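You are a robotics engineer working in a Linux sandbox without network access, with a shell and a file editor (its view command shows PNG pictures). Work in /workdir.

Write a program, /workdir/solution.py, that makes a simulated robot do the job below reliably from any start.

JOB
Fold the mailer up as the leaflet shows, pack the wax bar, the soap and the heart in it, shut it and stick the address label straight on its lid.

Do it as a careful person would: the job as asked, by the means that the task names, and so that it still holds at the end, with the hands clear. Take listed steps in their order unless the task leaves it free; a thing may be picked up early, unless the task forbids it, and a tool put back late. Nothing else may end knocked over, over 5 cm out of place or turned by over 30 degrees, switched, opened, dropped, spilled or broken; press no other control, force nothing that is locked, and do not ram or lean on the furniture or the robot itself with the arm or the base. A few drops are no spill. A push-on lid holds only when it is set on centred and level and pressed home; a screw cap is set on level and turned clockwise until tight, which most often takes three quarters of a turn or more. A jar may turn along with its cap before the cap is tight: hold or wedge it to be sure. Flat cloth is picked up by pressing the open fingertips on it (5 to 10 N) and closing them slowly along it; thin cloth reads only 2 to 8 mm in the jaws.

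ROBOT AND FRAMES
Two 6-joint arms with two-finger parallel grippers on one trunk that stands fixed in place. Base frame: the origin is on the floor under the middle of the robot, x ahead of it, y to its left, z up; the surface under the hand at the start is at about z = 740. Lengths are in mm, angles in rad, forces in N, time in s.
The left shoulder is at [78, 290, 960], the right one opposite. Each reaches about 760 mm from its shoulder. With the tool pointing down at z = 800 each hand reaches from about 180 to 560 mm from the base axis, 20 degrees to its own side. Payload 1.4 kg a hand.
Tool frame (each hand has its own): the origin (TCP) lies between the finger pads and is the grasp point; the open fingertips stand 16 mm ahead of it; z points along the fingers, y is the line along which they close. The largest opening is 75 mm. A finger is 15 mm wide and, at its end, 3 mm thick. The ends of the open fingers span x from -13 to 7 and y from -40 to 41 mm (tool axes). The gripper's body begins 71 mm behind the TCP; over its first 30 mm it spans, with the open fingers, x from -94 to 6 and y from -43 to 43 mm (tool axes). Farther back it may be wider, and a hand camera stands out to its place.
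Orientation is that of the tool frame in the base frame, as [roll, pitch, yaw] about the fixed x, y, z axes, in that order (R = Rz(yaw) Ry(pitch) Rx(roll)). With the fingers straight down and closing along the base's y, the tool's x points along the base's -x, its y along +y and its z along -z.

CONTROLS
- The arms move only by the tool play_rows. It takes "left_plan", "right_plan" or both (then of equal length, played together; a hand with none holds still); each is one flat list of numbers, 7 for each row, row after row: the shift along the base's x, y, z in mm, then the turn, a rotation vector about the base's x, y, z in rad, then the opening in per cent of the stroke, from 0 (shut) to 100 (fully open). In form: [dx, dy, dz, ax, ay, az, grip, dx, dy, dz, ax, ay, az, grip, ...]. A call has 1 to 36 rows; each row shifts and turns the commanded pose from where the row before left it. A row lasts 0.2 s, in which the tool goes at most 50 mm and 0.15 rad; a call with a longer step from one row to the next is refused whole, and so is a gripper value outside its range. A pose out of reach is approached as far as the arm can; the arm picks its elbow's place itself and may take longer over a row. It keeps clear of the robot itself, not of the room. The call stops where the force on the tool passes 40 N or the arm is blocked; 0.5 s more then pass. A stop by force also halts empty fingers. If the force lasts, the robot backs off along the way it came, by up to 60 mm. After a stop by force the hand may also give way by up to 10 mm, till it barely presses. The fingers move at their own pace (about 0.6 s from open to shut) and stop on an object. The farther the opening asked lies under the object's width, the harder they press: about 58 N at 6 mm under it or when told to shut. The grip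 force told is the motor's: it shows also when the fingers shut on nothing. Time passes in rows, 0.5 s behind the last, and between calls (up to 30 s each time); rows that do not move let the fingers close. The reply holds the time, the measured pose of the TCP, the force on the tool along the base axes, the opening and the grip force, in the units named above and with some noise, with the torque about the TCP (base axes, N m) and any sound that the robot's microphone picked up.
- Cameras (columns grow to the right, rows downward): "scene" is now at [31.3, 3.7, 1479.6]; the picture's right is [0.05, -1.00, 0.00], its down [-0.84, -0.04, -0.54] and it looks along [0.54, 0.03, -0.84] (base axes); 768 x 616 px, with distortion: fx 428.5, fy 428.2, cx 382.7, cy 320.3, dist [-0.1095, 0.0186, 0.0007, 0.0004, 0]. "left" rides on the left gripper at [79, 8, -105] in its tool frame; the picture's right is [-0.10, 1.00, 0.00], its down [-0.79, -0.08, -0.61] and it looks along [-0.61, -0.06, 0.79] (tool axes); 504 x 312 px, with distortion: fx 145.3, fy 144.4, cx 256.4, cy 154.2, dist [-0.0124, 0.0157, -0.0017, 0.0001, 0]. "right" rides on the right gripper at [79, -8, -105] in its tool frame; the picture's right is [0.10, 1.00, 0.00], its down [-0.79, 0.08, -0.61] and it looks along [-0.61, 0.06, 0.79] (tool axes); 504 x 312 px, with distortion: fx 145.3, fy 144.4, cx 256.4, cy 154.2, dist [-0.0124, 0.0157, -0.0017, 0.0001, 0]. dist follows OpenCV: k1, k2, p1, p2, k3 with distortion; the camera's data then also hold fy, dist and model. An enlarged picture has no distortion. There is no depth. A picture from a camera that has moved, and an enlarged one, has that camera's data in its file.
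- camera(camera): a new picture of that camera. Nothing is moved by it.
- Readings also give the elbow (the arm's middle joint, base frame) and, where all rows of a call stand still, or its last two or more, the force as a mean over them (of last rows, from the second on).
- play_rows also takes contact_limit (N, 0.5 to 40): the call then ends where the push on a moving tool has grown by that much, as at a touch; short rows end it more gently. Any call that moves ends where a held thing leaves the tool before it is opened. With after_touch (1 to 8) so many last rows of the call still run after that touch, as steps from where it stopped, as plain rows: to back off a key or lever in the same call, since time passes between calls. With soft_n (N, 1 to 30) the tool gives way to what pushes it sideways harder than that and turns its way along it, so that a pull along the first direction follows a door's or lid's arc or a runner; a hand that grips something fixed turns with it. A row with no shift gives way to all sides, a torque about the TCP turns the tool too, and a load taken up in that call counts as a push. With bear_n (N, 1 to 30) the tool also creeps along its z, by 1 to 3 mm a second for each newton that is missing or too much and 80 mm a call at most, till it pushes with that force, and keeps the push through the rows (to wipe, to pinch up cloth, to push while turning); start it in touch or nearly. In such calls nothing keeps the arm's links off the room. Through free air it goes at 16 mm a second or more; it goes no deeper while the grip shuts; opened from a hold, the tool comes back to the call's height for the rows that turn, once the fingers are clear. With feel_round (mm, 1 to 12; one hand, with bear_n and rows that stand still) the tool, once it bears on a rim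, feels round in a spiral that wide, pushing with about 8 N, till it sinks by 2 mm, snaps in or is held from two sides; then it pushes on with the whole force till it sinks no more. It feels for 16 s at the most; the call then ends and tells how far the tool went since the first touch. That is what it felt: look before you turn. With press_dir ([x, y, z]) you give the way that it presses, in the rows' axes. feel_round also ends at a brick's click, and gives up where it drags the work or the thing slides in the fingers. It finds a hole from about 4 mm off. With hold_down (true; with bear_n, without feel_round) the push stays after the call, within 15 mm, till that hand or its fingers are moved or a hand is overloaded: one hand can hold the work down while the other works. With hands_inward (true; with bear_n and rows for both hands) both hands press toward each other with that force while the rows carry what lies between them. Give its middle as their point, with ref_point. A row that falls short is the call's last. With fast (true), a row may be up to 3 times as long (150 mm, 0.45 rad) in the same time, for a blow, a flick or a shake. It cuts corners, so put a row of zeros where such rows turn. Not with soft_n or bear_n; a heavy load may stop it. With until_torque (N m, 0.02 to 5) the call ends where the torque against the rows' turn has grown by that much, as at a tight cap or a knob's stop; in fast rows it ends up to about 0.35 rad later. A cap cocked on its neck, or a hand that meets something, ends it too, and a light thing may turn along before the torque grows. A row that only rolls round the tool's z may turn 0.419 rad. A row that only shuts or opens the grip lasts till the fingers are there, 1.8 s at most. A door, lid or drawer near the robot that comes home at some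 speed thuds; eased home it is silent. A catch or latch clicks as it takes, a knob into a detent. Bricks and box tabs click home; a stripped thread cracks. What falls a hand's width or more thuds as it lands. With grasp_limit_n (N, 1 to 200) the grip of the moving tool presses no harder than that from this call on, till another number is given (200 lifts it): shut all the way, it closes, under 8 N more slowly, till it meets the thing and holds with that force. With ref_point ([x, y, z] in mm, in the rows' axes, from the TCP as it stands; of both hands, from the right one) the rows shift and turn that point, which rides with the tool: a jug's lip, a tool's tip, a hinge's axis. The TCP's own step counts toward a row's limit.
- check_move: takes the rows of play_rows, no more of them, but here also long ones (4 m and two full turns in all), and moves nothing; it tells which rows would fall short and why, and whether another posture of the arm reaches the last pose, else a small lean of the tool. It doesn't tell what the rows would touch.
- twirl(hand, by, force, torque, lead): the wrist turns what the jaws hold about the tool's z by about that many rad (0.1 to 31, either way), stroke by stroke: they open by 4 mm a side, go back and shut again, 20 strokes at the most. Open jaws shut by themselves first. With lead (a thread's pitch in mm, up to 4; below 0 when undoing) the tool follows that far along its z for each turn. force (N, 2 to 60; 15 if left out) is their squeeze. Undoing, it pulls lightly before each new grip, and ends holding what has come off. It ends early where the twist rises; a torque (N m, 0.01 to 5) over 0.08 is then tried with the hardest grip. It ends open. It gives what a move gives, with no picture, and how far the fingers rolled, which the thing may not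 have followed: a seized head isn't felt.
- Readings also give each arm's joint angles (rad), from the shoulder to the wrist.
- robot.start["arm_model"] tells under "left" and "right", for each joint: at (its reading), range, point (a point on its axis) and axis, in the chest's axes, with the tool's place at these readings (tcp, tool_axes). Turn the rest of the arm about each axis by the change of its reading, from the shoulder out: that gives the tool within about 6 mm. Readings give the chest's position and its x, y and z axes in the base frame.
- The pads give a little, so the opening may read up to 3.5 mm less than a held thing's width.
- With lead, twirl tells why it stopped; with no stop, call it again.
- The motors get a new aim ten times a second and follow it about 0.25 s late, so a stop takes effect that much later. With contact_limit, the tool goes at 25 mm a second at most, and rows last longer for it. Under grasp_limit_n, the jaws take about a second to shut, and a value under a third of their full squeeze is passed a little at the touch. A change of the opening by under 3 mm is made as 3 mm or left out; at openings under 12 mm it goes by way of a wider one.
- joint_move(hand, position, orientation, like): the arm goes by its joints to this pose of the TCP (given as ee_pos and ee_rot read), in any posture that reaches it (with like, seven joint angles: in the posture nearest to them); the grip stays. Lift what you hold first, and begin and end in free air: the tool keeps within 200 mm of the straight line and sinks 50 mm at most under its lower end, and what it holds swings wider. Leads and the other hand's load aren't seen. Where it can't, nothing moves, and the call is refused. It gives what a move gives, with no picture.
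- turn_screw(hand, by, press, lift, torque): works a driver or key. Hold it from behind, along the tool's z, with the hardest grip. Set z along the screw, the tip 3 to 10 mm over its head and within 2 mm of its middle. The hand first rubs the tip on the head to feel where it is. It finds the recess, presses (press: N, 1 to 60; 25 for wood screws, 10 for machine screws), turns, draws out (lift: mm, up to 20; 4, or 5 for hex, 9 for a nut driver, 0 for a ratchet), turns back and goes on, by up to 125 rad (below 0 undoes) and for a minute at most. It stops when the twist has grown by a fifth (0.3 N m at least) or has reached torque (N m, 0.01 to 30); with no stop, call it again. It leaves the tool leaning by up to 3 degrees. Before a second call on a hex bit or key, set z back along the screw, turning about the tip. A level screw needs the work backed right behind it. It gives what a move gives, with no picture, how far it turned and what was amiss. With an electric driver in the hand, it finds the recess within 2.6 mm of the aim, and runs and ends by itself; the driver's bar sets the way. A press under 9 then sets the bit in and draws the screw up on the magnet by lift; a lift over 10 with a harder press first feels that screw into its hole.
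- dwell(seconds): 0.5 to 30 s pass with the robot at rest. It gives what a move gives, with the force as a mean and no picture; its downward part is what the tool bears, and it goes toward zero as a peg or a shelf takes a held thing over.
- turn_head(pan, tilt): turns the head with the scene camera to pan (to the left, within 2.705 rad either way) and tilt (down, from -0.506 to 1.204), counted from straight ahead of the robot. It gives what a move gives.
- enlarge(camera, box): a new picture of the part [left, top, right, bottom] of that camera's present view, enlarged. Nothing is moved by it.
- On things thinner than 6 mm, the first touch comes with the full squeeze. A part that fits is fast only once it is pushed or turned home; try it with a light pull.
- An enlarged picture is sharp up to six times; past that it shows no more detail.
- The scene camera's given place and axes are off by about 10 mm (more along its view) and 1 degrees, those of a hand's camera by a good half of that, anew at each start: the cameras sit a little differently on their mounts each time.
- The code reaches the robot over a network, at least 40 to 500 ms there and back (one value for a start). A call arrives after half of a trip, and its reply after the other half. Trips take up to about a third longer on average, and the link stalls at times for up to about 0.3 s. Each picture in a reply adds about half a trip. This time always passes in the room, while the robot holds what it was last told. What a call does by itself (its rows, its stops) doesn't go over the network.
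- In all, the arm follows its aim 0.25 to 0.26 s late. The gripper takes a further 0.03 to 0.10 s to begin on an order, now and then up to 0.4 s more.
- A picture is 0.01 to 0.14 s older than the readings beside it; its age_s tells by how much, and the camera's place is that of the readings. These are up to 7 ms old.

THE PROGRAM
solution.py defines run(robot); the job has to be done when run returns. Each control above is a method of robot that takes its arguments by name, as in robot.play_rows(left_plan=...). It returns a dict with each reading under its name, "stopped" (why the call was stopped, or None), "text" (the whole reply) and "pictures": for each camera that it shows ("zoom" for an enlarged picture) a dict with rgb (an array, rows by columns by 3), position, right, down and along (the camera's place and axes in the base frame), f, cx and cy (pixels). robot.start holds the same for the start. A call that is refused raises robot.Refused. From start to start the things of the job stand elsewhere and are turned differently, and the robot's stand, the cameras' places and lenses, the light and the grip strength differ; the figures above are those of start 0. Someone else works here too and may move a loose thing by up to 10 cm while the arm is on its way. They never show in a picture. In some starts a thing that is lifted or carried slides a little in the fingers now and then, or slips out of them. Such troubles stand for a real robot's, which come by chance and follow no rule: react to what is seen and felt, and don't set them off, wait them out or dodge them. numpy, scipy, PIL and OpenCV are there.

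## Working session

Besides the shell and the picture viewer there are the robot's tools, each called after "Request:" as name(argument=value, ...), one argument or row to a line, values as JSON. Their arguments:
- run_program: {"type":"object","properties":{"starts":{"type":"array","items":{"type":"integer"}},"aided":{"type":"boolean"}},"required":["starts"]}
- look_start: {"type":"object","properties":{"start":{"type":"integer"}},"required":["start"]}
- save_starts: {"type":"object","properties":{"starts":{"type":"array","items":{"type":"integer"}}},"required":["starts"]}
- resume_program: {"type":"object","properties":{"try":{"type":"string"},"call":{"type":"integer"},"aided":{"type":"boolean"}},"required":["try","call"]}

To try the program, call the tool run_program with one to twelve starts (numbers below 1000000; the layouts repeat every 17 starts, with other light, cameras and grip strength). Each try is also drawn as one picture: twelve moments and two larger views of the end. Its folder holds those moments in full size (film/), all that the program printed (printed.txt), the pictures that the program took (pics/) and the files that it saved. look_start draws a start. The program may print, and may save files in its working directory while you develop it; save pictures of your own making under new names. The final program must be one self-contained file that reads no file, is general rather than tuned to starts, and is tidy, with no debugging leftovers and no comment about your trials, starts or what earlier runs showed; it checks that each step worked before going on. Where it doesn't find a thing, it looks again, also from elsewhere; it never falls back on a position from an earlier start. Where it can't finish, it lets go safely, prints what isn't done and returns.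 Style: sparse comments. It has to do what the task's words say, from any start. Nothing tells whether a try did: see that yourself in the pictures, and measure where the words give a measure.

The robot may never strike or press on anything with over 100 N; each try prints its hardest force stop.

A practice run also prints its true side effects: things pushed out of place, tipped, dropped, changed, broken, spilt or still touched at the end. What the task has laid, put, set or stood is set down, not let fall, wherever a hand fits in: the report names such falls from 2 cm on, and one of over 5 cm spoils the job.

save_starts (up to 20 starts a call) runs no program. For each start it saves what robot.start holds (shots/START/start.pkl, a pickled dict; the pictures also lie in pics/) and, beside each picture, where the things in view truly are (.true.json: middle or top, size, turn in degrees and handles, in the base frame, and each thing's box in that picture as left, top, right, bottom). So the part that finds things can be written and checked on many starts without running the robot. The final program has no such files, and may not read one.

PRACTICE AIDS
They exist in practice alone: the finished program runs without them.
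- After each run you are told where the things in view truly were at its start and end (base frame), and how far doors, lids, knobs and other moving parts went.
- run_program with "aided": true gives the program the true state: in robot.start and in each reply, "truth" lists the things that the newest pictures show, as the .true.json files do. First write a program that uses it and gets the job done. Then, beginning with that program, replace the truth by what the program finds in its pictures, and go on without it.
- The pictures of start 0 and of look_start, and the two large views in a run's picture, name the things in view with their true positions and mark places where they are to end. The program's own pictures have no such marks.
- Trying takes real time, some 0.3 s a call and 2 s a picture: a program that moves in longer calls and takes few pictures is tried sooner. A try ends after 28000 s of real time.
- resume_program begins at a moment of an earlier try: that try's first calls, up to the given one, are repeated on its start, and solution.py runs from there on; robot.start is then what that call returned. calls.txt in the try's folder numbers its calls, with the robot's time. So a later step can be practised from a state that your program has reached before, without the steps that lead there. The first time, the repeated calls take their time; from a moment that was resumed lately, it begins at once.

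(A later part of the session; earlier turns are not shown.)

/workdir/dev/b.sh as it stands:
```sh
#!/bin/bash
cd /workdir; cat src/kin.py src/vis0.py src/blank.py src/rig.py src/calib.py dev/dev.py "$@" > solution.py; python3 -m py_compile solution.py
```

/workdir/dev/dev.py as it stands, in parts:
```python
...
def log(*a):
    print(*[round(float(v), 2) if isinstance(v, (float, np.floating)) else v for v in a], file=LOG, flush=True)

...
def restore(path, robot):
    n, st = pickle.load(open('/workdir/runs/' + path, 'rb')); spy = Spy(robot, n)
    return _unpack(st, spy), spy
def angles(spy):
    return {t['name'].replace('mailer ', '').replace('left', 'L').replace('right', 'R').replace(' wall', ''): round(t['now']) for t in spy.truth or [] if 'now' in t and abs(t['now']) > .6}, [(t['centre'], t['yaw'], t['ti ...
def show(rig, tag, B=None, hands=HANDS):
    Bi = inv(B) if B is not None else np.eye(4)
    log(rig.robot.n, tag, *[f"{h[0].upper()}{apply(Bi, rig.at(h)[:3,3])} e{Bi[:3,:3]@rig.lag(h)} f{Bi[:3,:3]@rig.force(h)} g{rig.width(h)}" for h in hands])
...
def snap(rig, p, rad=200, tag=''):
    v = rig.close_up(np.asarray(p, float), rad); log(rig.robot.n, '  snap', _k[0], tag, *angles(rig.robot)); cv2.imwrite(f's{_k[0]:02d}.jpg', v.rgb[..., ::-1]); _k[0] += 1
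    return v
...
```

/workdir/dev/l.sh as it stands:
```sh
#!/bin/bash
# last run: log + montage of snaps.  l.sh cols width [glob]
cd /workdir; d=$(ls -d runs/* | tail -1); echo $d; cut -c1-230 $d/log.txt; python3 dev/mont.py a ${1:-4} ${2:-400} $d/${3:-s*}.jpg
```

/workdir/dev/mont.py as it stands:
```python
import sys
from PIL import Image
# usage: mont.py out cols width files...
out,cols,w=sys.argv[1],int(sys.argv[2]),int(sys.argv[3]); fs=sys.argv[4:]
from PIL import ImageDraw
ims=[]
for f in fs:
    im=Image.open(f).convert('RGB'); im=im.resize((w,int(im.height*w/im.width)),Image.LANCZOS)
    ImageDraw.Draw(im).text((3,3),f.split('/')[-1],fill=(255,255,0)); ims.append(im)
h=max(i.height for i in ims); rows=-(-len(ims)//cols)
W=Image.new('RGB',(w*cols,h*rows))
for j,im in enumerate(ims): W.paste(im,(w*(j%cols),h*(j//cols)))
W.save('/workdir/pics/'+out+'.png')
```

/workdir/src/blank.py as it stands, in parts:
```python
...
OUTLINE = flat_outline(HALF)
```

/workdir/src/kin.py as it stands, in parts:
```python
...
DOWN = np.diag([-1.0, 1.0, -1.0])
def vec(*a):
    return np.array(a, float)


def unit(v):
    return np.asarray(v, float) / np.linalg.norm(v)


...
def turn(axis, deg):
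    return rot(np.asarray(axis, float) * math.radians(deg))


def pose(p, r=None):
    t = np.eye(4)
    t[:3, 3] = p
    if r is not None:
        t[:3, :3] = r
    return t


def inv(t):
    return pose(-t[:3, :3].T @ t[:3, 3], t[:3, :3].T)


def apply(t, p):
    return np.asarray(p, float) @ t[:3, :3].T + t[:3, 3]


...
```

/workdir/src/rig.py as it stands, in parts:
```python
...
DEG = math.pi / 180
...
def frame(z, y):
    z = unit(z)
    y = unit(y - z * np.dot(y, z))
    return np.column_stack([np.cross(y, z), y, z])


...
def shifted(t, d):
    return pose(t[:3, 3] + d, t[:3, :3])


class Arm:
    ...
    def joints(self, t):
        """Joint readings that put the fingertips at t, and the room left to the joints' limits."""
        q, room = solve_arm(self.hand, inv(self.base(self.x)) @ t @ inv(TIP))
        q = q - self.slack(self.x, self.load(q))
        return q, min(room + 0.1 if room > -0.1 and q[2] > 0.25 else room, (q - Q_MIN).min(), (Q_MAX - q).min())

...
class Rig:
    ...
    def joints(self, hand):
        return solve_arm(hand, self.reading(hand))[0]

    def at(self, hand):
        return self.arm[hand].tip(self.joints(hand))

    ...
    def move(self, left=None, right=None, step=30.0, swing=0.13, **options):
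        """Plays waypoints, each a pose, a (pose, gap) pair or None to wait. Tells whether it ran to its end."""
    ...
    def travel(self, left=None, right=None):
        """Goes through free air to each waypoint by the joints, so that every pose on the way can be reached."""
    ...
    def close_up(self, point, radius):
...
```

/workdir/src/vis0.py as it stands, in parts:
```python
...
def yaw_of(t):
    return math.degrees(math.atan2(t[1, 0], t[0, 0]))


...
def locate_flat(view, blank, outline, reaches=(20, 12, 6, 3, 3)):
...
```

```bash
cd /workdir; dev/l.sh 6 270
```

```text
runs/012_start9
(array([1.3, 0.8, 1.8, 0.5, 2.2, 0. ]), np.float64(0.9061822393637553))
   TEXT 45 left hand out of reach, approached as far as the arm can: row 23 (row 23: the arm would meet the robot's body; short by 5.0 mm and 0.017 rad)
   TEXT 46 left hand out of reach, approached as far as the arm can: row 1 (row 1: the arm would meet the robot's body; short by 8.0 mm and 0.0 rad)
46 15 L[ -70.3 -138.6   63.9] e[0. 0. 0.] f[-1.3 -0.4  1.1] g0.0
47   snap 0  {} [([396.0, -48.0, 742.0], -78.0, 0)]
48 45 L[-70.8 -95.4  26.2] e[-0.8 -1.7 -2.8] f[ 2.1 -0.3 -1.3] g0.0
49   snap 1  {} [([396.0, -48.0, 742.0], -78.0, 0)]
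50 back L[ -70.8 -102.5    8.2] e[-0.8  1.   0.5] f[-0.7  0.4  0.7] g0.0
51   snap 2  {} [([396.0, -48.0, 742.0], -78.0, 0)]
52 90 L[-73.5 -63.   42.1] e[-3.5 -0.  -2.9] f[-1.6 -1.   1.5] g0.0
53   snap 3  {} [([396.0, -48.0, 742.0], -78.0, 0)]
54 back L[ -70.7 -103.     7.9] e[-0.7  0.5  0.2] f[ 3.1  0.1 -1.6] g0.0
55   snap 4  {} [([396.0, -48.0, 742.0], -78.0, 0)]
56 120 L[-72.9 -41.   42.9] e[-2.9 -1.   1.9] f[-1.6 -1.1  0.7] g0.0
57   snap 5  {} [([396.0, -48.0, 742.0], -78.0, 0)]
58 back L[ -71.9 -103.1    7.3] e[-1.9  0.4 -0.5] f[-0.7  1.1  1.3] g0.0
59   snap 6  {} [([396.0, -48.0, 742.0], -78.0, 0)]
60 150 L[-73.2 -23.4  27.9] e[-3.2 -1.4  2. ] f[-0.  -0.2  0.3] g0.0
61   snap 7  {} [([396.0, -48.0, 742.0], -78.0, 0)]
62 back L[ -70.5 -103.3    8.1] e[-0.5  0.2  0.3] f[-0.3  0.6  1.1] g0.0
63   snap 8  {} [([396.0, -48.0, 742.0], -78.0, 0)]
   TEXT 64 left hand out of reach, approached as far as the arm can: row 1 (row 1: the arm would meet the robot's body; short by 11.0 mm and 0.0 rad)
64 free L[ -71.  -110.8    8.6] e[0. 0. 0.] f[ 4.2 -0.2 -1.5] g0.0
65   snap 9  {} [([396.0, -48.0, 742.0], -78.0, 0)]
67   snap 10  {} [([396.0, -48.0, 742.0], -78.0, 0)]
69   snap 11  {} [([396.0, -48.0, 742.0], -78.0, 0)]
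```

View /workdir/pics/a.png

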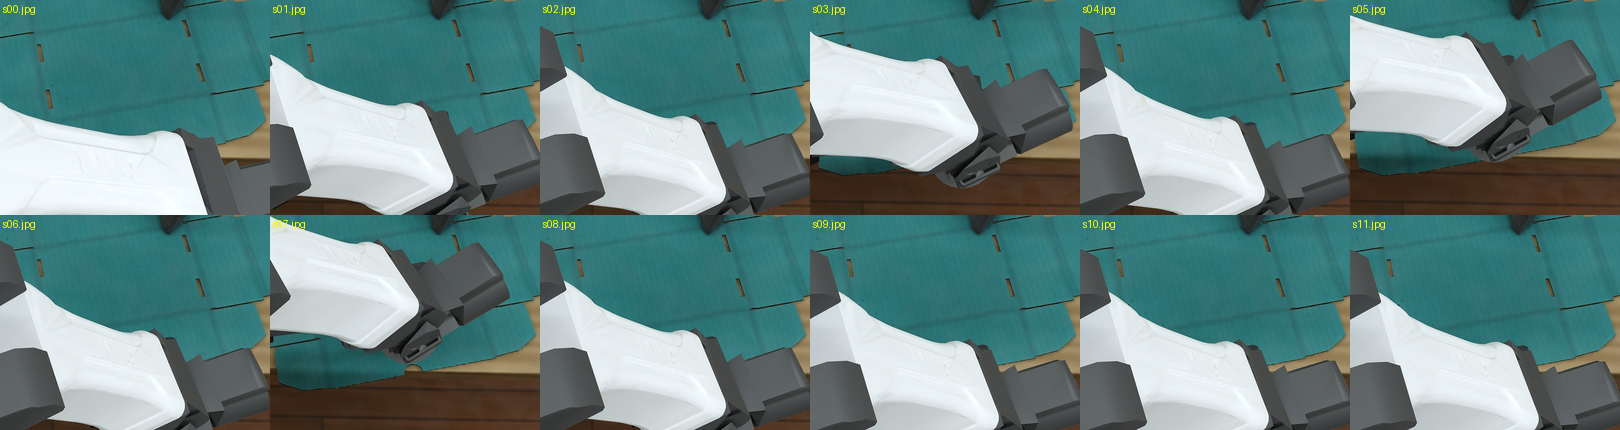

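```bash
cd /workdir; cat > dev/e4.py <<'E'
def run(robot):
    (rig,B),robot=restore('006_start9/cp_cal.pkl',robot)
    hold=pose(apply(B,(60,0,0)),turn(Z,40)@turn(X,25)@DOWN)
    rig.travel(right=shifted(hold,(0,0,60))); rig.move(right=shifted(hold,(0,0,-55)))
    def P(x,z,el,mode,y=0):
        r=frame(vec(math.cos(el*DEG),0,-math.sin(el*DEG)),X)
        r=max((r,r@turn(Z,180)),key=lambda r:-(B[:3,:3]@r)[0,0]); p=vec(-x,y,z)
        if mode=='edge':
            r=max((r@turn(Z,90),r@turn(Z,-90)),key=lambda r:r[0,0]); p=p-r[:,0]*5
        return (B@pose(p,r),0)
    def S(): return apply(inv(B),rig.at(L)[:3,3])[[0,2]]
    for mode,el,push,down in (('flat',75,12,8),('flat',75,20,8),('flat',85,12,8),('flat',85,20,8),('flat',65,20,8),('flat',95,20,8),('edge',85,15,8),('edge',70,15,8),('flat',80,28,10)):
        Q=lambda x,z:P(x,z,el,mode)
        if rig.arm[L].joints(Q(240,0)[0])[1]<0.02: log('no',mode,el); continue
        rig.travel(left=Q(245,40)); rig.move(left=[Q(245,5),Q(238,-down)])
        rig.move(left=[Q(229-push,-down)],step=5); o=[S()]
        for z in (6,14,24):
            rig.move(left=[Q(229-push,z)],step=4); o.append(S())
        v=rig.close_up(apply(B,(-170,0,30)),120); log(mode,el,push,*o,angles(robot)[0])
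        rig.move(left=[Q(250,24),Q(250,40)]); v=rig.close_up(apply(B,(-100,0,10)),220)
        B=locate_flat(v,B,OUTLINE); log('    ',B[:2,3],yaw_of(B),angles(robot)[0])
E
dev/b.sh dev/e4.py
```

```text
(no output)
```

Request:
resume_program(
  try="runs/006_start9",
  call=42,
  aided=true,
)

```text
start 9: the program ran to its end; ended at 163 s after 83 calls; force stops 2, the hardest at 40 N; side effects: none; picture: runs/013_start9/film.png
truly, at the start (base frame, mm): mailer middle [396.0, -48.0, 741.0], turned -78.0 degrees; wax bar middle [411.0, 388.0, 748.0], turned -70.0 degrees; mailer inside top [400.0, -48.0, 743.0], turned -78.0 degrees; soap middle [561.0, 380.0, 748.0], turned -51.0 degrees; heart middle [442.0, 232.0, 748.0], turned -10.0 degrees; address label middle [577.0, -362.0, 815.0], turned -81.0 degrees; mailer left inner wall middle [354.0, 146.0, 741.0], turned to 0.0 degrees (shut 90.0, open 0.0); mailer left wall top middle [361.0, 113.0, 741.0], turned to 0.0 degrees (shut 90.0, open 0.0); mailer left outer wall middle [368.0, 79.0, 741.0], turned to -0.0 degrees (shut 90.0, open 0.0); mailer left front ear middle [283.0, 51.0, 741.0], turned to -0.0 degrees (shut 90.0, open 0.0); mailer left back ear middle [457.0, 89.0, 741.0], turned to 0.0 degrees (shut 90.0, open 0.0); mailer right inner wall middle [438.0, -243.0, 741.0], turned to 0.0 degrees (shut 90.0, open 0.0); mailer right front ear middle [334.0, -186.0, 741.0], turned to -0.0 degrees (shut 90.0, open 0.0); mailer left lid wing middle [549.0, 97.0, 741.0], turned to 0.0 degrees (shut 90.0, open 0.0); mailer right wall top middle [430.0, -210.0, 741.0], turned to 0.0 degrees (shut 90.0, open 0.0); mailer right outer wall middle [423.0, -176.0, 741.0], turned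 to -0.0 degrees (shut 90.0, open 0.0)
truly, at the end (base frame, mm): mailer middle [404.0, -74.0, 742.0], turned -75.0 degrees; wax bar middle [411.0, 388.0, 748.0], turned -70.0 degrees; mailer inside top [408.0, -73.0, 743.0], turned -75.0 degrees; soap middle [561.0, 380.0, 748.0], turned -51.0 degrees; heart middle [442.0, 232.0, 748.0], turned -10.0 degrees; address label middle [577.0, -362.0, 815.0], turned -81.0 degrees; mailer right outer wall middle [437.0, -200.0, 742.0], turned to 0.0 degrees (shut 90.0, open 0.0); mailer left inner wall middle [354.0, 119.0, 743.0], turned to 0.6 degrees (shut 90.0, open 0.0); mailer back wall middle [492.0, -51.0, 742.0], turned to -0.0 degrees (shut 90.0, open 0.0); mailer front wall middle [317.0, -97.0, 742.0], turned to -0.0 degrees (shut 90.0, open 0.0); mailer right back ear middle [521.0, -169.0, 742.0], turned to 0.0 degrees (shut 90.0, open 0.0); mailer right front ear middle [348.0, -214.0, 742.0], turned to 0.0 degrees (shut 90.0, open 0.0); mailer left wall top middle [363.0, 86.0, 742.0], turned to 0.5 degrees (shut 90.0, open 0.0); mailer right wall top middle [445.0, -234.0, 742.0], turned to 0.0 degrees (shut 90.0, open 0.0); mailer left outer wall middle [371.0, 52.0, 742.0], turned to 0.3 degrees (shut 90.0, open 0.0); mailer right inner wall middle [454.0, -267.0, 742.0], turned to 0.0 degrees (shut 90.0, open 0.0)
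truly, parts that move: mailer left inner wall turns from 90 (shut) to 0 (open) degrees: 0 at the start, 0 to 4.1 on the way, 0.6 at the end; mailer left wall top turns from 90 (shut) to 0 (open) degrees: 0 at the start, 0 to 4.4 on the way, 0.5 at the end; mailer left outer wall turns from 90 (shut) to 0 (open) degrees: -0 at the start, -0 to 5.7 on the way, 0.3 at the end; mailer left front ear turns from 90 (shut) to 0 (open) degrees: -0 at the start, -0 to -0 on the way, -0 at the end; mailer left back ear turns from 90 (shut) to 0 (open) degrees: 0 at the start, 0 to 0 on the way, 0 at the end; mailer right inner wall turns from 90 (shut) to 0 (open) degrees: 0 at the start, 0 to 0 on the way, 0 at the end; mailer right front ear turns from 90 (shut) to 0 (open) degrees: -0 at the start, -0 to -0 on the way, 0 at the end; mailer left lid wing turns from 90 (shut) to 0 (open) degrees: 0 at the start, 0 to 0 on the way, 0 at the end
```

```bash
cd /workdir; cat $(ls -d runs/* | tail -1)/log.txt
```

```text
flat 75 12 [-238.5   -0.5] [-229.4    1.1] [-222.9   10. ] [-220.5   20.9] {}
     [403.9 -48.2] -78.05 {}
flat 75 20 [-239.2   -0.4] [-229.1    0.7] [-229.     4.5] [-213.2   19.7] {'L outer': 1}
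     [403.9 -48.4] -78.05 {'L outer': 1}
flat 85 12 [-240.2   -0.8] [-230.3    0. ] [-230.1    8.1] [-228.6   17.2] {'L inner': 3, 'L top': 3, 'L outer': 6}
     [403.9 -48.4] -78.02 {'L inner': 1, 'L top': 1}
flat 85 20 [-233.7   -0.7] [-230.1    0.7] [-229.4    7.7] [-228.4   18.1] {'L inner': 3, 'L top': 4, 'L outer': 5}
     [403.9 -48.4] -78.0 {'L inner': 1}
flat 65 20 [-232.4   -0.1] [-228.5    0.5] [-228.8    3.2] [-228.1   12.8] {'L inner': 2, 'L top': 3, 'L outer': 4}
     [403.8 -48.3] -77.99 {'L inner': 1, 'L top': 1}
flat 95 20 [-231.7   -0.5] [-230.8    2. ] [-230.4   10.2] [-229.    19.7] {'L inner': 4, 'L top': 4, 'L outer': 5}
     [403.8 -48.3] -77.97 {}
   TEXT 101 left hand out of reach, approached as far as the arm can: row 2 (row 2: joint 6 at its end (1 is at the shoulder); short by 6.0 mm and 0.0 rad)
   TEXT 102 left hand out of reach, approached as far as the arm can: row 2 (row 2: joint 6 at its end (1 is at the shoulder); short by 5.0 mm and 0.0 rad)
   TEXT 103 left hand out of reach, approached as far as the arm can: row 3 (row 3: joint 6 at its end (1 is at the shoulder); short by 5.0 mm and 0.0 rad)
   TEXT 104 left hand out of reach, approached as far as the arm can: row 3 (row 3: joint 6 at its end (1 is at the shoulder); short by 5.0 mm and 0.017 rad)
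edge 85 15 [-245.6   -0.7] [-245.5   -0.7] [-235.8   -0.4] [-234.4    0.1] {}
     [403.8 -48.2] -77.99 {}
   STOP 111 stopped in row 2 (left hand): the force on the tool passed its limit at 40 N (the readings are from after the stop); the commanded pose is now the mea
edge 70 15 [-237.9    1.3] [-240.    2.] [-218.8    8.9] [-217.4   19.8] {}
     [403.7 -48.2] -77.99 {}
   STOP 118 stopped in row 3 (left hand): the force on the tool passed its limit at 40 N (the readings are from after the stop); the commanded pose is now the mea
flat 80 28 [-230.2   -0.3] [-205.6    2.9] [-203.8   10.1] [-202.8   19.9] {}
     [412.  -73.6] -75.7 {}
```

```bash
cd /workdir; cat > dev/e4.py <<'E'
def run(robot):
    (rig,B),robot=restore('006_start9/cp_cal.pkl',robot)
    hold=pose(apply(B,(70,0,0)),turn(Z,40)@turn(X,30)@DOWN)
    rig.travel(right=shifted(hold,(0,0,60))); rig.move(right=shifted(hold,(0,0,-50)))
    def P(x,z,el=87,y=0):
        r=frame(vec(math.cos(el*DEG),0,-math.sin(el*DEG)),X)
        r=max((r,r@turn(Z,180)),key=lambda r:-(B[:3,:3]@r)[0,0])
        return (B@pose(vec(x,y,z),r),0)
    def S(): return apply(inv(B),rig.at(L)[:3,3])[[0,2]]
    rig.travel(left=P(-238,40)); rig.move(left=[P(-236,8),P(-235,-4)],step=10)
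    rig.move(left=[P(-214,0),P(-212,12),P(-210,24)],step=4)
    for k in range(9):
        p=S(); u=unit(p-(-98,0)); t=vec(u[1],-u[0]); c=p+t*16-u*10
        show(rig,k,B,[L]); snap(rig,apply(B,(-130,0,40)),140)
        rig.move(left=P(*c),step=5)
        if p[0]>-150: break
    p=S()
    for x,z in ((-120,p[1]-25),(-90,p[1]-25),(-60,p[1]-30),(-30,p[1]-30)):
        rig.move(left=P(x,z),step=6); show(rig,(x,z),B,[L]); snap(rig,apply(B,(-100,0,40)),140)
    rig.move(left=[P(-200,60),P(-240,60),P(-240,160)],step=15); snap(rig,apply(B,(-130,0,40)),140)
    robot.dwell(seconds=30); snap(rig,apply(B,(-130,0,40)),140)
E
dev/b.sh dev/e4.py
```

```text
(no output)
```

Request:
resume_program(
  try="runs/006_start9",
  call=42,
  aided=true,
)

```text
start 9: the program ran to its end; ended at 134 s after 33 calls; force stops 0; side effects: order box is still touched; picture: runs/014_start9/film.png
truly, at the start (base frame, mm): mailer middle [396.0, -48.0, 741.0], turned -78.0 degrees; wax bar middle [411.0, 388.0, 748.0], turned -70.0 degrees; mailer inside top [400.0, -48.0, 743.0], turned -78.0 degrees; soap middle [561.0, 380.0, 748.0], turned -51.0 degrees; heart middle [442.0, 232.0, 748.0], turned -10.0 degrees; address label middle [577.0, -362.0, 815.0], turned -81.0 degrees; mailer left inner wall middle [354.0, 146.0, 741.0], turned to 0.0 degrees (shut 90.0, open 0.0); mailer left wall top middle [361.0, 113.0, 741.0], turned to 0.0 degrees (shut 90.0, open 0.0); mailer left outer wall middle [368.0, 79.0, 741.0], turned to -0.0 degrees (shut 90.0, open 0.0); mailer left front ear middle [283.0, 51.0, 741.0], turned to -0.0 degrees (shut 90.0, open 0.0); mailer left back ear middle [457.0, 89.0, 741.0], turned to 0.0 degrees (shut 90.0, open 0.0);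 mailer right inner wall middle [438.0, -243.0, 741.0], turned to 0.0 degrees (shut 90.0, open 0.0); mailer right front ear middle [334.0, -186.0, 741.0], turned to -0.0 degrees (shut 90.0, open 0.0); mailer left lid wing middle [549.0, 97.0, 741.0], turned to 0.0 degrees (shut 90.0, open 0.0); mailer right wall top middle [430.0, -210.0, 741.0], turned to 0.0 degrees (shut 90.0, open 0.0); mailer right outer wall middle [423.0, -176.0, 741.0], turned to -0.0 degrees (shut 90.0, open 0.0)
truly, at the end (base frame, mm): mailer middle [395.0, -48.0, 741.0], turned -78.0 degrees; wax bar middle [411.0, 388.0, 748.0], turned -70.0 degrees; mailer inside top [399.0, -47.0, 743.0], turned -78.0 degrees; soap middle [561.0, 380.0, 748.0], turned -51.0 degrees; heart middle [442.0, 232.0, 748.0], turned -10.0 degrees; address label middle [577.0, -362.0, 815.0], turned -81.0 degrees; mailer right outer wall middle [423.0, -175.0, 741.0], turned to 0.0 degrees (shut 90.0, open 0.0); mailer right wall top middle [430.0, -209.0, 742.0], turned to -0.0 degrees (shut 90.0, open 0.0); mailer right back ear middle [508.0, -147.0, 742.0], turned to 0.0 degrees (shut 90.0, open 0.0); mailer right front ear middle [334.0, -185.0, 742.0], turned to 0.0 degrees (shut 90.0, open 0.0); mailer back wall middle [484.0, -29.0, 741.0], turned to 0.0 degrees (shut 90.0, open 0.0); mailer right inner wall middle [438.0, -243.0, 742.0], turned to -0.0 degrees (shut 90.0, open 0.0); mailer front wall middle [307.0, -67.0, 742.0], turned to 0.0 degrees (shut 90.0, open 0.0); mailer left inner wall middle [353.0, 147.0, 742.0], turned to 0.7 degrees (shut 90.0, open 0.0); mailer right lid wing middle [595.0, -117.0, 741.0], turned to 0.0 degrees (shut 90.0, open 0.0); mailer left wall top middle [360.0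, 113.0, 742.0], turned to 0.5 degrees (shut 90.0, open 0.0)
truly, parts that move: mailer left inner wall turns from 90 (shut) to 0 (open) degrees: 0 at the start, 0 to 2.9 on the way, 0.7 at the end; mailer left wall top turns from 90 (shut) to 0 (open) degrees: 0 at the start, 0 to 3.2 on the way, 0.5 at the end; mailer left outer wall turns from 90 (shut) to 0 (open) degrees: -0 at the start, -0 to 4.9 on the way, 0 at the end; mailer left front ear turns from 90 (shut) to 0 (open) degrees: -0 at the start, -0 to -0 on the way, 0 at the end; mailer left back ear turns from 90 (shut) to 0 (open) degrees: 0 at the start, 0 to 0 on the way, 0 at the end; mailer right inner wall turns from 90 (shut) to 0 (open) degrees: 0 at the start, 0 to 0 on the way, -0 at the end; mailer right front ear turns from 90 (shut) to 0 (open) degrees: -0 at the start, -0 to -0 on the way, 0 at the end; mailer left lid wing turns from 90 (shut) to 0 (open) degrees: 0 at the start, 0 to 0 on the way, 0 at the end
```

```bash
cd /workdir; dev/l.sh 5 270
```

```text
runs/014_start9
47 0 L[-228.3   -1.    19. ] e[-18.3  -1.   -5. ] f[-1.8  0.6 -1.8] g0.0
48   snap 0  {'L inner': 3, 'L top': 3, 'L outer': 5} [([395.0, -48.0, 741.0], -78.0, 0)]
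49 1 L[-220.8   -0.2   30.5] e[-4.6 -0.2 -2.9] f[-0.3  0.9 -0.6] g0.0
50   snap 1  {'L inner': 1} [([395.0, -48.0, 741.0], -78.0, 0)]
51 2 L[-212.    -1.2   40.2] e[-4.8 -1.2 -3.4] f[ 0.8  0.5 -2. ] g0.0
52   snap 2  {'L inner': 1} [([395.0, -48.0, 741.0], -78.0, 0)]
53 3 L[-200.9    0.7   50.5] e[-3.7  0.7 -1.4] f[-1.4 -0.9 -0.2] g0.0
54   snap 3  {'L inner': 1} [([395.0, -48.0, 741.0], -78.0, 0)]
55 4 L[-188.5    0.5   60.2] e[-3.5  0.5 -0.3] f[-0.5 -0.4  1.1] g0.0
56   snap 4  {'L inner': 1} [([395.0, -48.0, 741.0], -78.0, 0)]
57 5 L[-174.3    1.2   68.8] e[-3.1  1.2  0.8] f[-2.2 -3.5  0.5] g0.0
58   snap 5  {'L inner': 1} [([395.0, -48.0, 741.0], -78.0, 0)]
59 6 L[-158.6    0.8   74.1] e[-2.4  0.8  0.1] f[-0.5 -1.1  0. ] g0.0
60   snap 6  {'L inner': 1} [([395.0, -48.0, 741.0], -78.0, 0)]
61 7 L[-141.     0.8   77.8] e[-1.1  0.8  1.2] f[-1.1 -1.8  0.7] g0.0
62   snap 7  {'L inner': 1} [([395.0, -48.0, 741.0], -78.0, 0)]
64 (-120, np.float64(51.27695325348782)) L[-122.9    0.4   54.1] e[-2.9  0.4  2.8] f[ 0.2 -0.1  0.2] g0.0
65   snap 8  {'L inner': 1} [([395.0, -48.0, 741.0], -78.0, 0)]
66 (-90, np.float64(51.27695325348782)) L[-92.4  -0.3  51.8] e[-2.4 -0.3  0.5] f[-3.3 -3.2  0.1] g0.0
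67   snap 9  {} [([395.0, -48.0, 741.0], -78.0, 0)]
68 (-60, np.float64(46.27695325348782)) L[-61.8   0.1  44.8] e[-1.8  0.1 -1.5] f[-1.3 -0.9  0.1] g0.0
69   snap 10  {} [([395.0, -48.0, 741.0], -78.0, 0)]
70 (-30, np.float64(46.27695325348782)) L[-31.9   1.2  48.3] e[-1.9  1.2  2. ] f[-5.2 -4.8  0.3] g0.0
71   snap 11  {} [([395.0, -48.0, 741.0], -78.0, 0)]
73   snap 12  {'L inner': 1} [([395.0, -48.0, 741.0], -78.0, 0)]
75   snap 13  {'L inner': 1} [([395.0, -48.0, 741.0], -78.0, 0)]
```

View /workdir/pics/a.png

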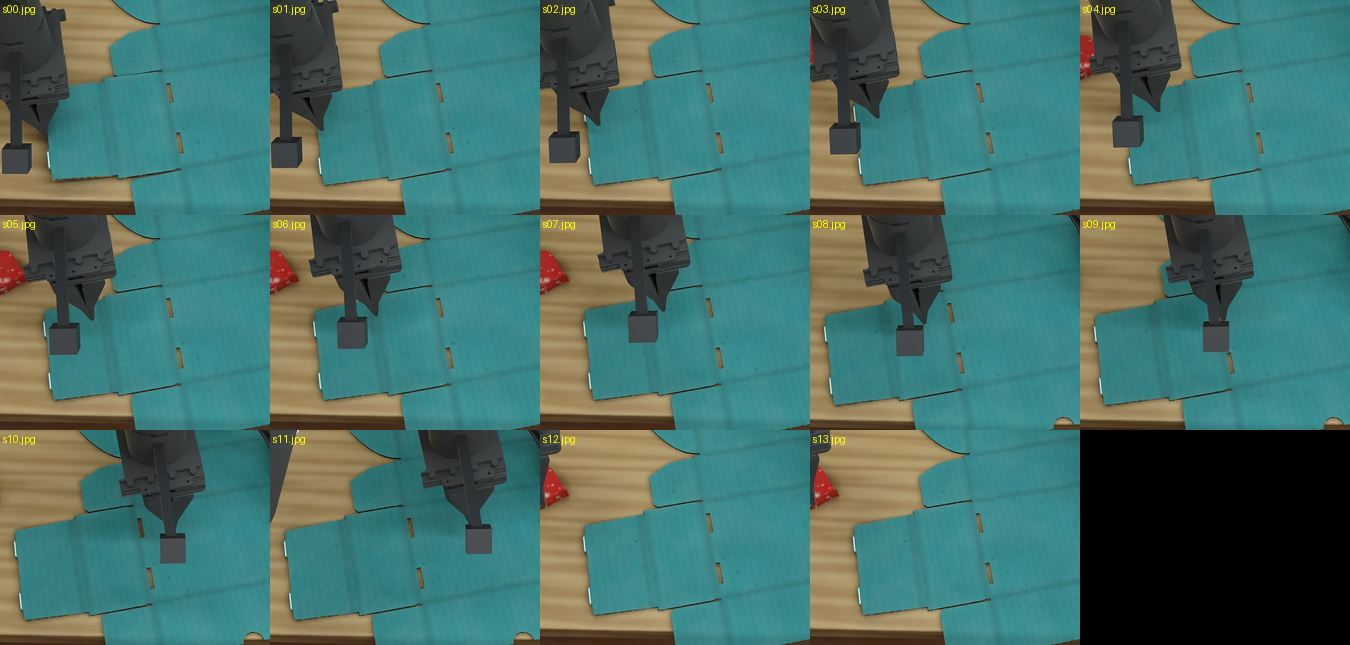

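```bash
cd /workdir && ls . src dev runs && wc -l src/*.py dev/*.py
```

```text
.:
__pycache__
dev
pics
runs
shots
solution.py
src
start0

dev:
b.sh
basic.py
cal1.py
cal2.py
dev.py
e1.py
e2.py
e3.py
e4.py
geo.py
half.py
l.sh
mont.py
poses.pkl
t_kin.py
true_poses.json

runs:
002_start9
003_start9
004_start14
005_start15
005_start9
006_start9
007_start9
008_start9
009_start9
010_start9
011_start9
012_start9
013_start9
014_start9

src:
blank.py
calib.py
kin.py
rig.py
vis0.py
   10 src/blank.py
   48 src/calib.py
  100 src/kin.py
  208 src/rig.py
  160 src/vis0.py
   61 dev/basic.py
   31 dev/cal1.py
   31 dev/cal2.py
   56 dev/dev.py
   14 dev/e1.py
   26 dev/e2.py
   20 dev/e3.py
   21 dev/e4.py
   42 dev/geo.py
    4 dev/half.py
   13 dev/mont.py
   14 dev/t_kin.py
  859 total
```

```bash
cd /workdir && cat src/kin.py src/rig.py
```

```text
import math
import time

import cv2
import numpy as np
from scipy import ndimage, optimize
from scipy.spatial.transform import Rotation, Slerp

L, R = "left", "right"
HANDS = (L, R)
SIDE = {L: 1.0, R: -1.0}
X, Y, Z = np.eye(3)
DOWN = np.diag([-1.0, 1.0, -1.0])


def vec(*a):
    return np.array(a, float)


def unit(v):
    return np.asarray(v, float) / np.linalg.norm(v)


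def rot(v):
    return cv2.Rodrigues(np.asarray(v, float))[0]


def rotvec(m):
    return Rotation.from_matrix(m).as_rotvec()


def turn(axis, deg):
    return rot(np.asarray(axis, float) * math.radians(deg))


def pose(p, r=None):
    t = np.eye(4)
    t[:3, 3] = p
    if r is not None:
        t[:3, :3] = r
    return t


def inv(t):
    return pose(-t[:3, :3].T @ t[:3, 3], t[:3, :3].T)


def apply(t, p):
    return np.asarray(p, float) @ t[:3, :3].T + t[:3, 3]


def nudge(v):
    return pose(v[:3], rot(v[3:6]))


def wrap(deg):
    return (deg + 180.0) % 360.0 - 180.0


Q_REF = vec(0, 0, math.pi / 2, math.pi / 2, math.pi / 2, 0)
Q_MIN = vec(-2.583, -1.535, 0.035, -1.535, 0.035, -2.059)
Q_MAX = vec(3.019, 2.059, 3.054, 1.535, 3.106, 2.059)


def chain(hand, q):
    """Tool pose, joint points and joint axes for the six joint angles."""
    s = SIDE[hand]
    y = 300.0 * s
    points = vec((60, y, 919), (80, y, 960), (80, y, 1224), (325, y, 1284), (325, y, 1210), (325, y, 1174.7))
    axes = vec(-s * Z, Y, Y, Y, s * X, s * Z)
    t = np.eye(4)
    for j in range(6):
        r = rot(axes[j] * (q[j] - Q_REF[j]))
        step = pose(points[j] - r @ points[j], r)
        points[j], axes[j] = apply(t, points[j]), t[:3, :3] @ axes[j]
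        t = t @ step
    return t @ pose((281, y, 1043.7), DOWN), points, axes


def solve_arm(hand, t):
    """Joint angles for a tool pose, and the least distance to a joint limit (below 0: out of reach)."""
    s = SIDE[hand]
    w = apply(t, (-44, 0, -166.3)) - vec(60, 300 * s, 960)
    az = math.atan2(w[1], w[0])
    r = rot(-az * Z) @ t[:3, :3]
    side = math.asin(np.clip(r[1, 2], -1, 1))
    pitch = math.atan2(-r[0, 2], -r[2, 2])
    m = (rot(pitch * Y) @ rot(side * X)).T @ r @ DOWN
    roll = math.atan2(m[1, 0], m[0, 0])
    u = math.hypot(w[0], w[1]) - 20 + 74 * math.sin(pitch)
    v = w[2] + 74 * math.cos(pitch)
    a, b, d = 264.0, math.hypot(245, 60), math.hypot(u, v)
    c = (a * a + b * b - d * d) / (2 * a * b)
    inner = math.acos(np.clip(c, -1, 1))
    q2 = math.atan2(u, v) - math.asin(np.clip(b * math.sin(inner) / d, -1, 1))
    q3 = math.pi / 2 + math.pi / 2 + math.atan2(60, 245) - inner
    q4 = math.pi / 2 + pitch - q2 - (q3 - math.pi / 2)
    q = vec(-s * az, q2, q3, q4, math.pi / 2 + s * side, s * roll)
    room = min((q - Q_MIN).min(), (Q_MAX - q).min(), (a + b - d) / 100)
    return q, room


# Hand poses are those of the fingertips' end, 16 mm ahead of the TCP.
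TIP = pose((0, 0, 16.0))
DEG = math.pi / 180
PARK = {h: pose((240, 450 * SIDE[h], 960), turn(Z, 35 * SIDE[h]) @ DOWN) for h in HANDS}


class GiveUp(Exception):
    pass


def frame(z, y):
    z = unit(z)
    y = unit(y - z * np.dot(y, z))
    return np.column_stack([np.cross(y, z), y, z])


def blend(a, b, s):
    return pose(a[:3, 3] * (1 - s) + b[:3, 3] * s, rot(rotvec(b[:3, :3] @ a[:3, :3].T) * s) @ a[:3, :3])


def shifted(t, d):
    return pose(t[:3, 3] + d, t[:3, :3])


class Arm:
    """One arm's true kinematics: joint offsets, sag, the base's and the camera's mounting."""

    SPREAD = vec(1, 2, 2, 5, 2, 1.5, 25, 6, 10, 1, 1, 1, 5, 5, 5, 0.7, 0.7, 0.7, 0.1, 0.1, 0.3, 0.5)
    EXPECTED = np.concatenate([np.zeros(18), (0.03, -0.05, 0.5, 1.0)])

    def __init__(self, hand):
        self.hand = hand
        self.x = self.EXPECTED.copy()
        self.mount = None
        self.shots = []
        self.tip_ray = None

    def load(self, q):
        t, p, a = chain(self.hand, q)
        masses = ((1.2, (p[1] + p[2]) / 2), (1.0, (p[2] + p[3]) / 2), (0.45, p[4]), (0.4, p[5]), (0.7, apply(t, (-40, 0, -90))))
        m, c = vec(*[m for m, _ in masses]), vec(*[c for _, c in masses])
        return vec(*[9.81e-3 * np.cross(m[j - 1:] @ (c[j - 1:] - p[j]), -Z) @ a[j] for j in range(1, 5)])

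    def base(self, x):
        foot = pose((60, 300 * SIDE[self.hand], 919))
        return foot @ nudge(np.concatenate([x[6:9], x[9:12] * DEG])) @ inv(foot)

    def slack(self, x, load):
        return (x[:6] + np.concatenate([[0], x[18:22] * load, [0]])) * DEG

    def tip(self, q, x=None, load=None):
        x = self.x if x is None else x
        return self.base(x) @ chain(self.hand, q + self.slack(x, self.load(q) if load is None else load))[0] @ TIP

    def lens(self, x=None):
        x = self.x if x is None else x
        return self.mount @ nudge(np.concatenate([x[12:15], x[15:18] * DEG]))

    def joints(self, t):
        """Joint readings that put the fingertips at t, and the room left to the joints' limits."""
        q, room = solve_arm(self.hand, inv(self.base(self.x)) @ t @ inv(TIP))
        q = q - self.slack(self.x, self.load(q))
        return q, min(room + 0.1 if room > -0.1 and q[2] > 0.25 else room, (q - Q_MIN).min(), (Q_MAX - q).min())

    def command(self, t):
        return chain(self.hand, self.joints(t)[0])[0]

    def fit(self):
        def error(x):
            lens, out = self.lens(x), [0.5 * (x - self.EXPECTED) / self.SPREAD]
            for q, load, seen, _ in self.shots:
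                t, s = self.tip(q, x, load), seen @ inv(lens)
                out += [t[:3, 3] - s[:3, 3], cv2.Rodrigues(t[:3, :3] @ s[:3, :3].T)[0].ravel() * 3 / DEG]
            if self.tip_ray is not None:
                v = apply(inv(lens), (5.5, 0, 0))
                out.append((v[:2] - self.tip_ray * v[2]) * (3, 1))
            return np.concatenate(out)

        fit = optimize.least_squares(error, self.x, loss="soft_l1", x_scale=self.SPREAD, max_nfev=12)
        self.x = fit.x
        return np.linalg.norm(fit.fun[22:22 + 6 * len(self.shots)].reshape(-1, 6), axis=1)


class Rig:
    """Moves both hands to true poses and takes pictures whose cameras are placed truly."""

    def __init__(self, robot):
        self.robot = robot
        self.reply = robot.start
        self.arm = {h: Arm(h) for h in HANDS}
        self.sent = {h: self.reading(h) for h in HANDS}
        self.goal = {h: self.at(h) for h in HANDS}
        self.gap = {h: robot.start[h + "_grip_width"] for h in HANDS}
        self.scene_fix = np.eye(4)
        self.scene = None
        self.sounds = ""
        for h in HANDS:
            self.arm[h].mount = inv(self.reading(h) @ TIP) @ View(robot.start["pictures"][h]).given

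    def reading(self, hand):
        return pose(self.reply[hand + "_ee_pos"], Rotation.from_euler("xyz", self.reply[hand + "_ee_rot"]).as_matrix())

    def joints(self, hand):
        return solve_arm(hand, self.reading(hand))[0]

    def at(self, hand):
        return self.arm[hand].tip(self.joints(hand))

    def lag(self, hand):
        return self.at(hand)[:3, 3] - self.goal[hand][:3, 3]

    def width(self, hand):
        return self.reply[hand + "_grip_width"]

    def force(self, hand):
        return vec(*self.reply[hand + "_force"])

    def move(self, left=None, right=None, step=30.0, swing=0.13, **options):
        """Plays waypoints, each a pose, a (pose, gap) pair or None to wait. Tells whether it ran to its end."""
        paths = {h: p if isinstance(p, list) else [p] for h, p in ((L, left), (R, right)) if p is not None}
        here, gap, rows = {h: self.goal[h] for h in paths}, dict(self.gap), []
        for i in range(max(map(len, paths.values()))):
            there = {}
            for h, path in paths.items():
                w = path[min(i, len(path) - 1)]
                if isinstance(w, tuple):
                    w, gap[h] = w
                there[h] = here[h] if w is None else w
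            n = max(max(np.linalg.norm(there[h][:3, 3] - here[h][:3, 3]) / step,
                        np.linalg.norm(rotvec(there[h][:3, :3] @ here[h][:3, :3].T)) / swing) for h in paths)
            n = max(1, math.ceil(n - 1e-6))
            rows += [{h: (blend(here[h], there[h], (k + 1) / n), gap[h]) for h in paths} for k in range(n)]
            here = there
        return self.play(rows, **options)

    def travel(self, left=None, right=None):
        """Goes through free air to each waypoint by the joints, so that every pose on the way can be reached."""
        paths = {h: p if isinstance(p, list) else [p] for h, p in ((L, left), (R, right)) if p is not None}
        here, gap, rows = {h: self.arm[h].joints(self.goal[h])[0] for h in paths}, dict(self.gap), []
        for i in range(max(map(len, paths.values()))):
            there = {}
            for h, path in paths.items():
                w = path[min(i, len(path) - 1)]
                if isinstance(w, tuple):
                    w, gap[h] = w
                there[h] = here[h] if w is None else np.clip(self.arm[h].joints(w)[0], Q_MIN + 0.02, Q_MAX - 0.02)
            n = math.ceil(max(np.abs((there[h] - here[h]) / (0.09, 0.1, 0.1, 0.12, 0.12, 0.13)).max() for h in paths) + 1e-6)
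            rows += [{h: (self.arm[h].tip(here[h] + (there[h] - here[h]) * (k + 1) / n), gap[h]) for h in paths} for k in range(n)]
            here = there
        return self.play(rows)

    def play(self, rows, **options):
        hands, last, steps = list(rows[0]), dict(self.sent), []
        for row in rows:
            aim = {h: self.arm[h].command(row[h][0]) for h in hands}
            d = {h: np.concatenate([aim[h][:3, 3] - last[h][:3, 3], rotvec(aim[h][:3, :3] @ last[h][:3, :3].T)]) for h in hands}
            n = math.ceil(max(max(np.linalg.norm(v[:3]) / 49, np.linalg.norm(v[3:]) / 0.147, 1e-3) for v in d.values()))
            for k in range(n):
                steps.append({h: (d[h] / n, blend(last[h], aim[h], (k + 1) / n), *row[h]) for h in hands})
            last = aim
        for i in range(0, len(steps), 36):
            part = steps[i:i + 36]
            plans = {h + "_plan": [float(v) for s in part for v in (*s[h][0], np.clip(s[h][3] / 0.75, 0, 100))] for h in hands}
            self.heard(self.robot.play_rows(**plans, **options))
            for h in hands:
                _, self.sent[h], self.goal[h], self.gap[h] = part[-1][h]
            if self.reply["stopped"] or "out of reach" in self.reply["text"]:
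                for h in hands:
                    self.sent[h], self.goal[h] = self.reading(h), self.at(h)
                return False
        return True

    def heard(self, reply):
        self.reply = reply
        self.sounds += " ".join(s for s in reply["text"].split("\n") if "click" in s or "thud" in s)

    def grip(self, hand, gap, **options):
        self.move(**{hand: [(None, gap)]}, **options)

    def scene_view(self):
        self.scene = View(self.robot.camera(camera="scene")["pictures"]["scene"])
        self.scene.pose = self.scene.given @ self.scene_fix
        return self.scene

    def close_up(self, point, radius):
        s = self.scene
        uv = s.project(point)
        half = radius * s.f[0] / np.linalg.norm(point - s.pose[:3, 3]) * vec(1, s.h / s.w)
        box = np.clip(np.concatenate([uv - half, uv + half]), 0, (s.w, s.h, s.w, s.h))
        view = View(self.robot.enlarge(camera="scene", box=[int(v) for v in box])["pictures"]["zoom"])
        view.pose = s.pose
        return view

    def hand_view(self, hand, box=None):
        if box is None:
            view = View(self.robot.camera(camera=hand)["pictures"][hand])
        else:
            view = View(self.robot.enlarge(camera=hand, box=box)["pictures"]["zoom"])
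        view.pose = self.at(hand) @ self.arm[hand].lens()
        return view

    def look_at(self, point):
        d = point - vec(30, 0, 1480)
        pan, tilt = math.atan2(d[1], d[0]), math.atan2(-d[2], math.hypot(d[0], d[1]))
        self.heard(self.robot.turn_head(pan=pan, tilt=min(tilt, 1.2)))
        return self.scene_view()
```

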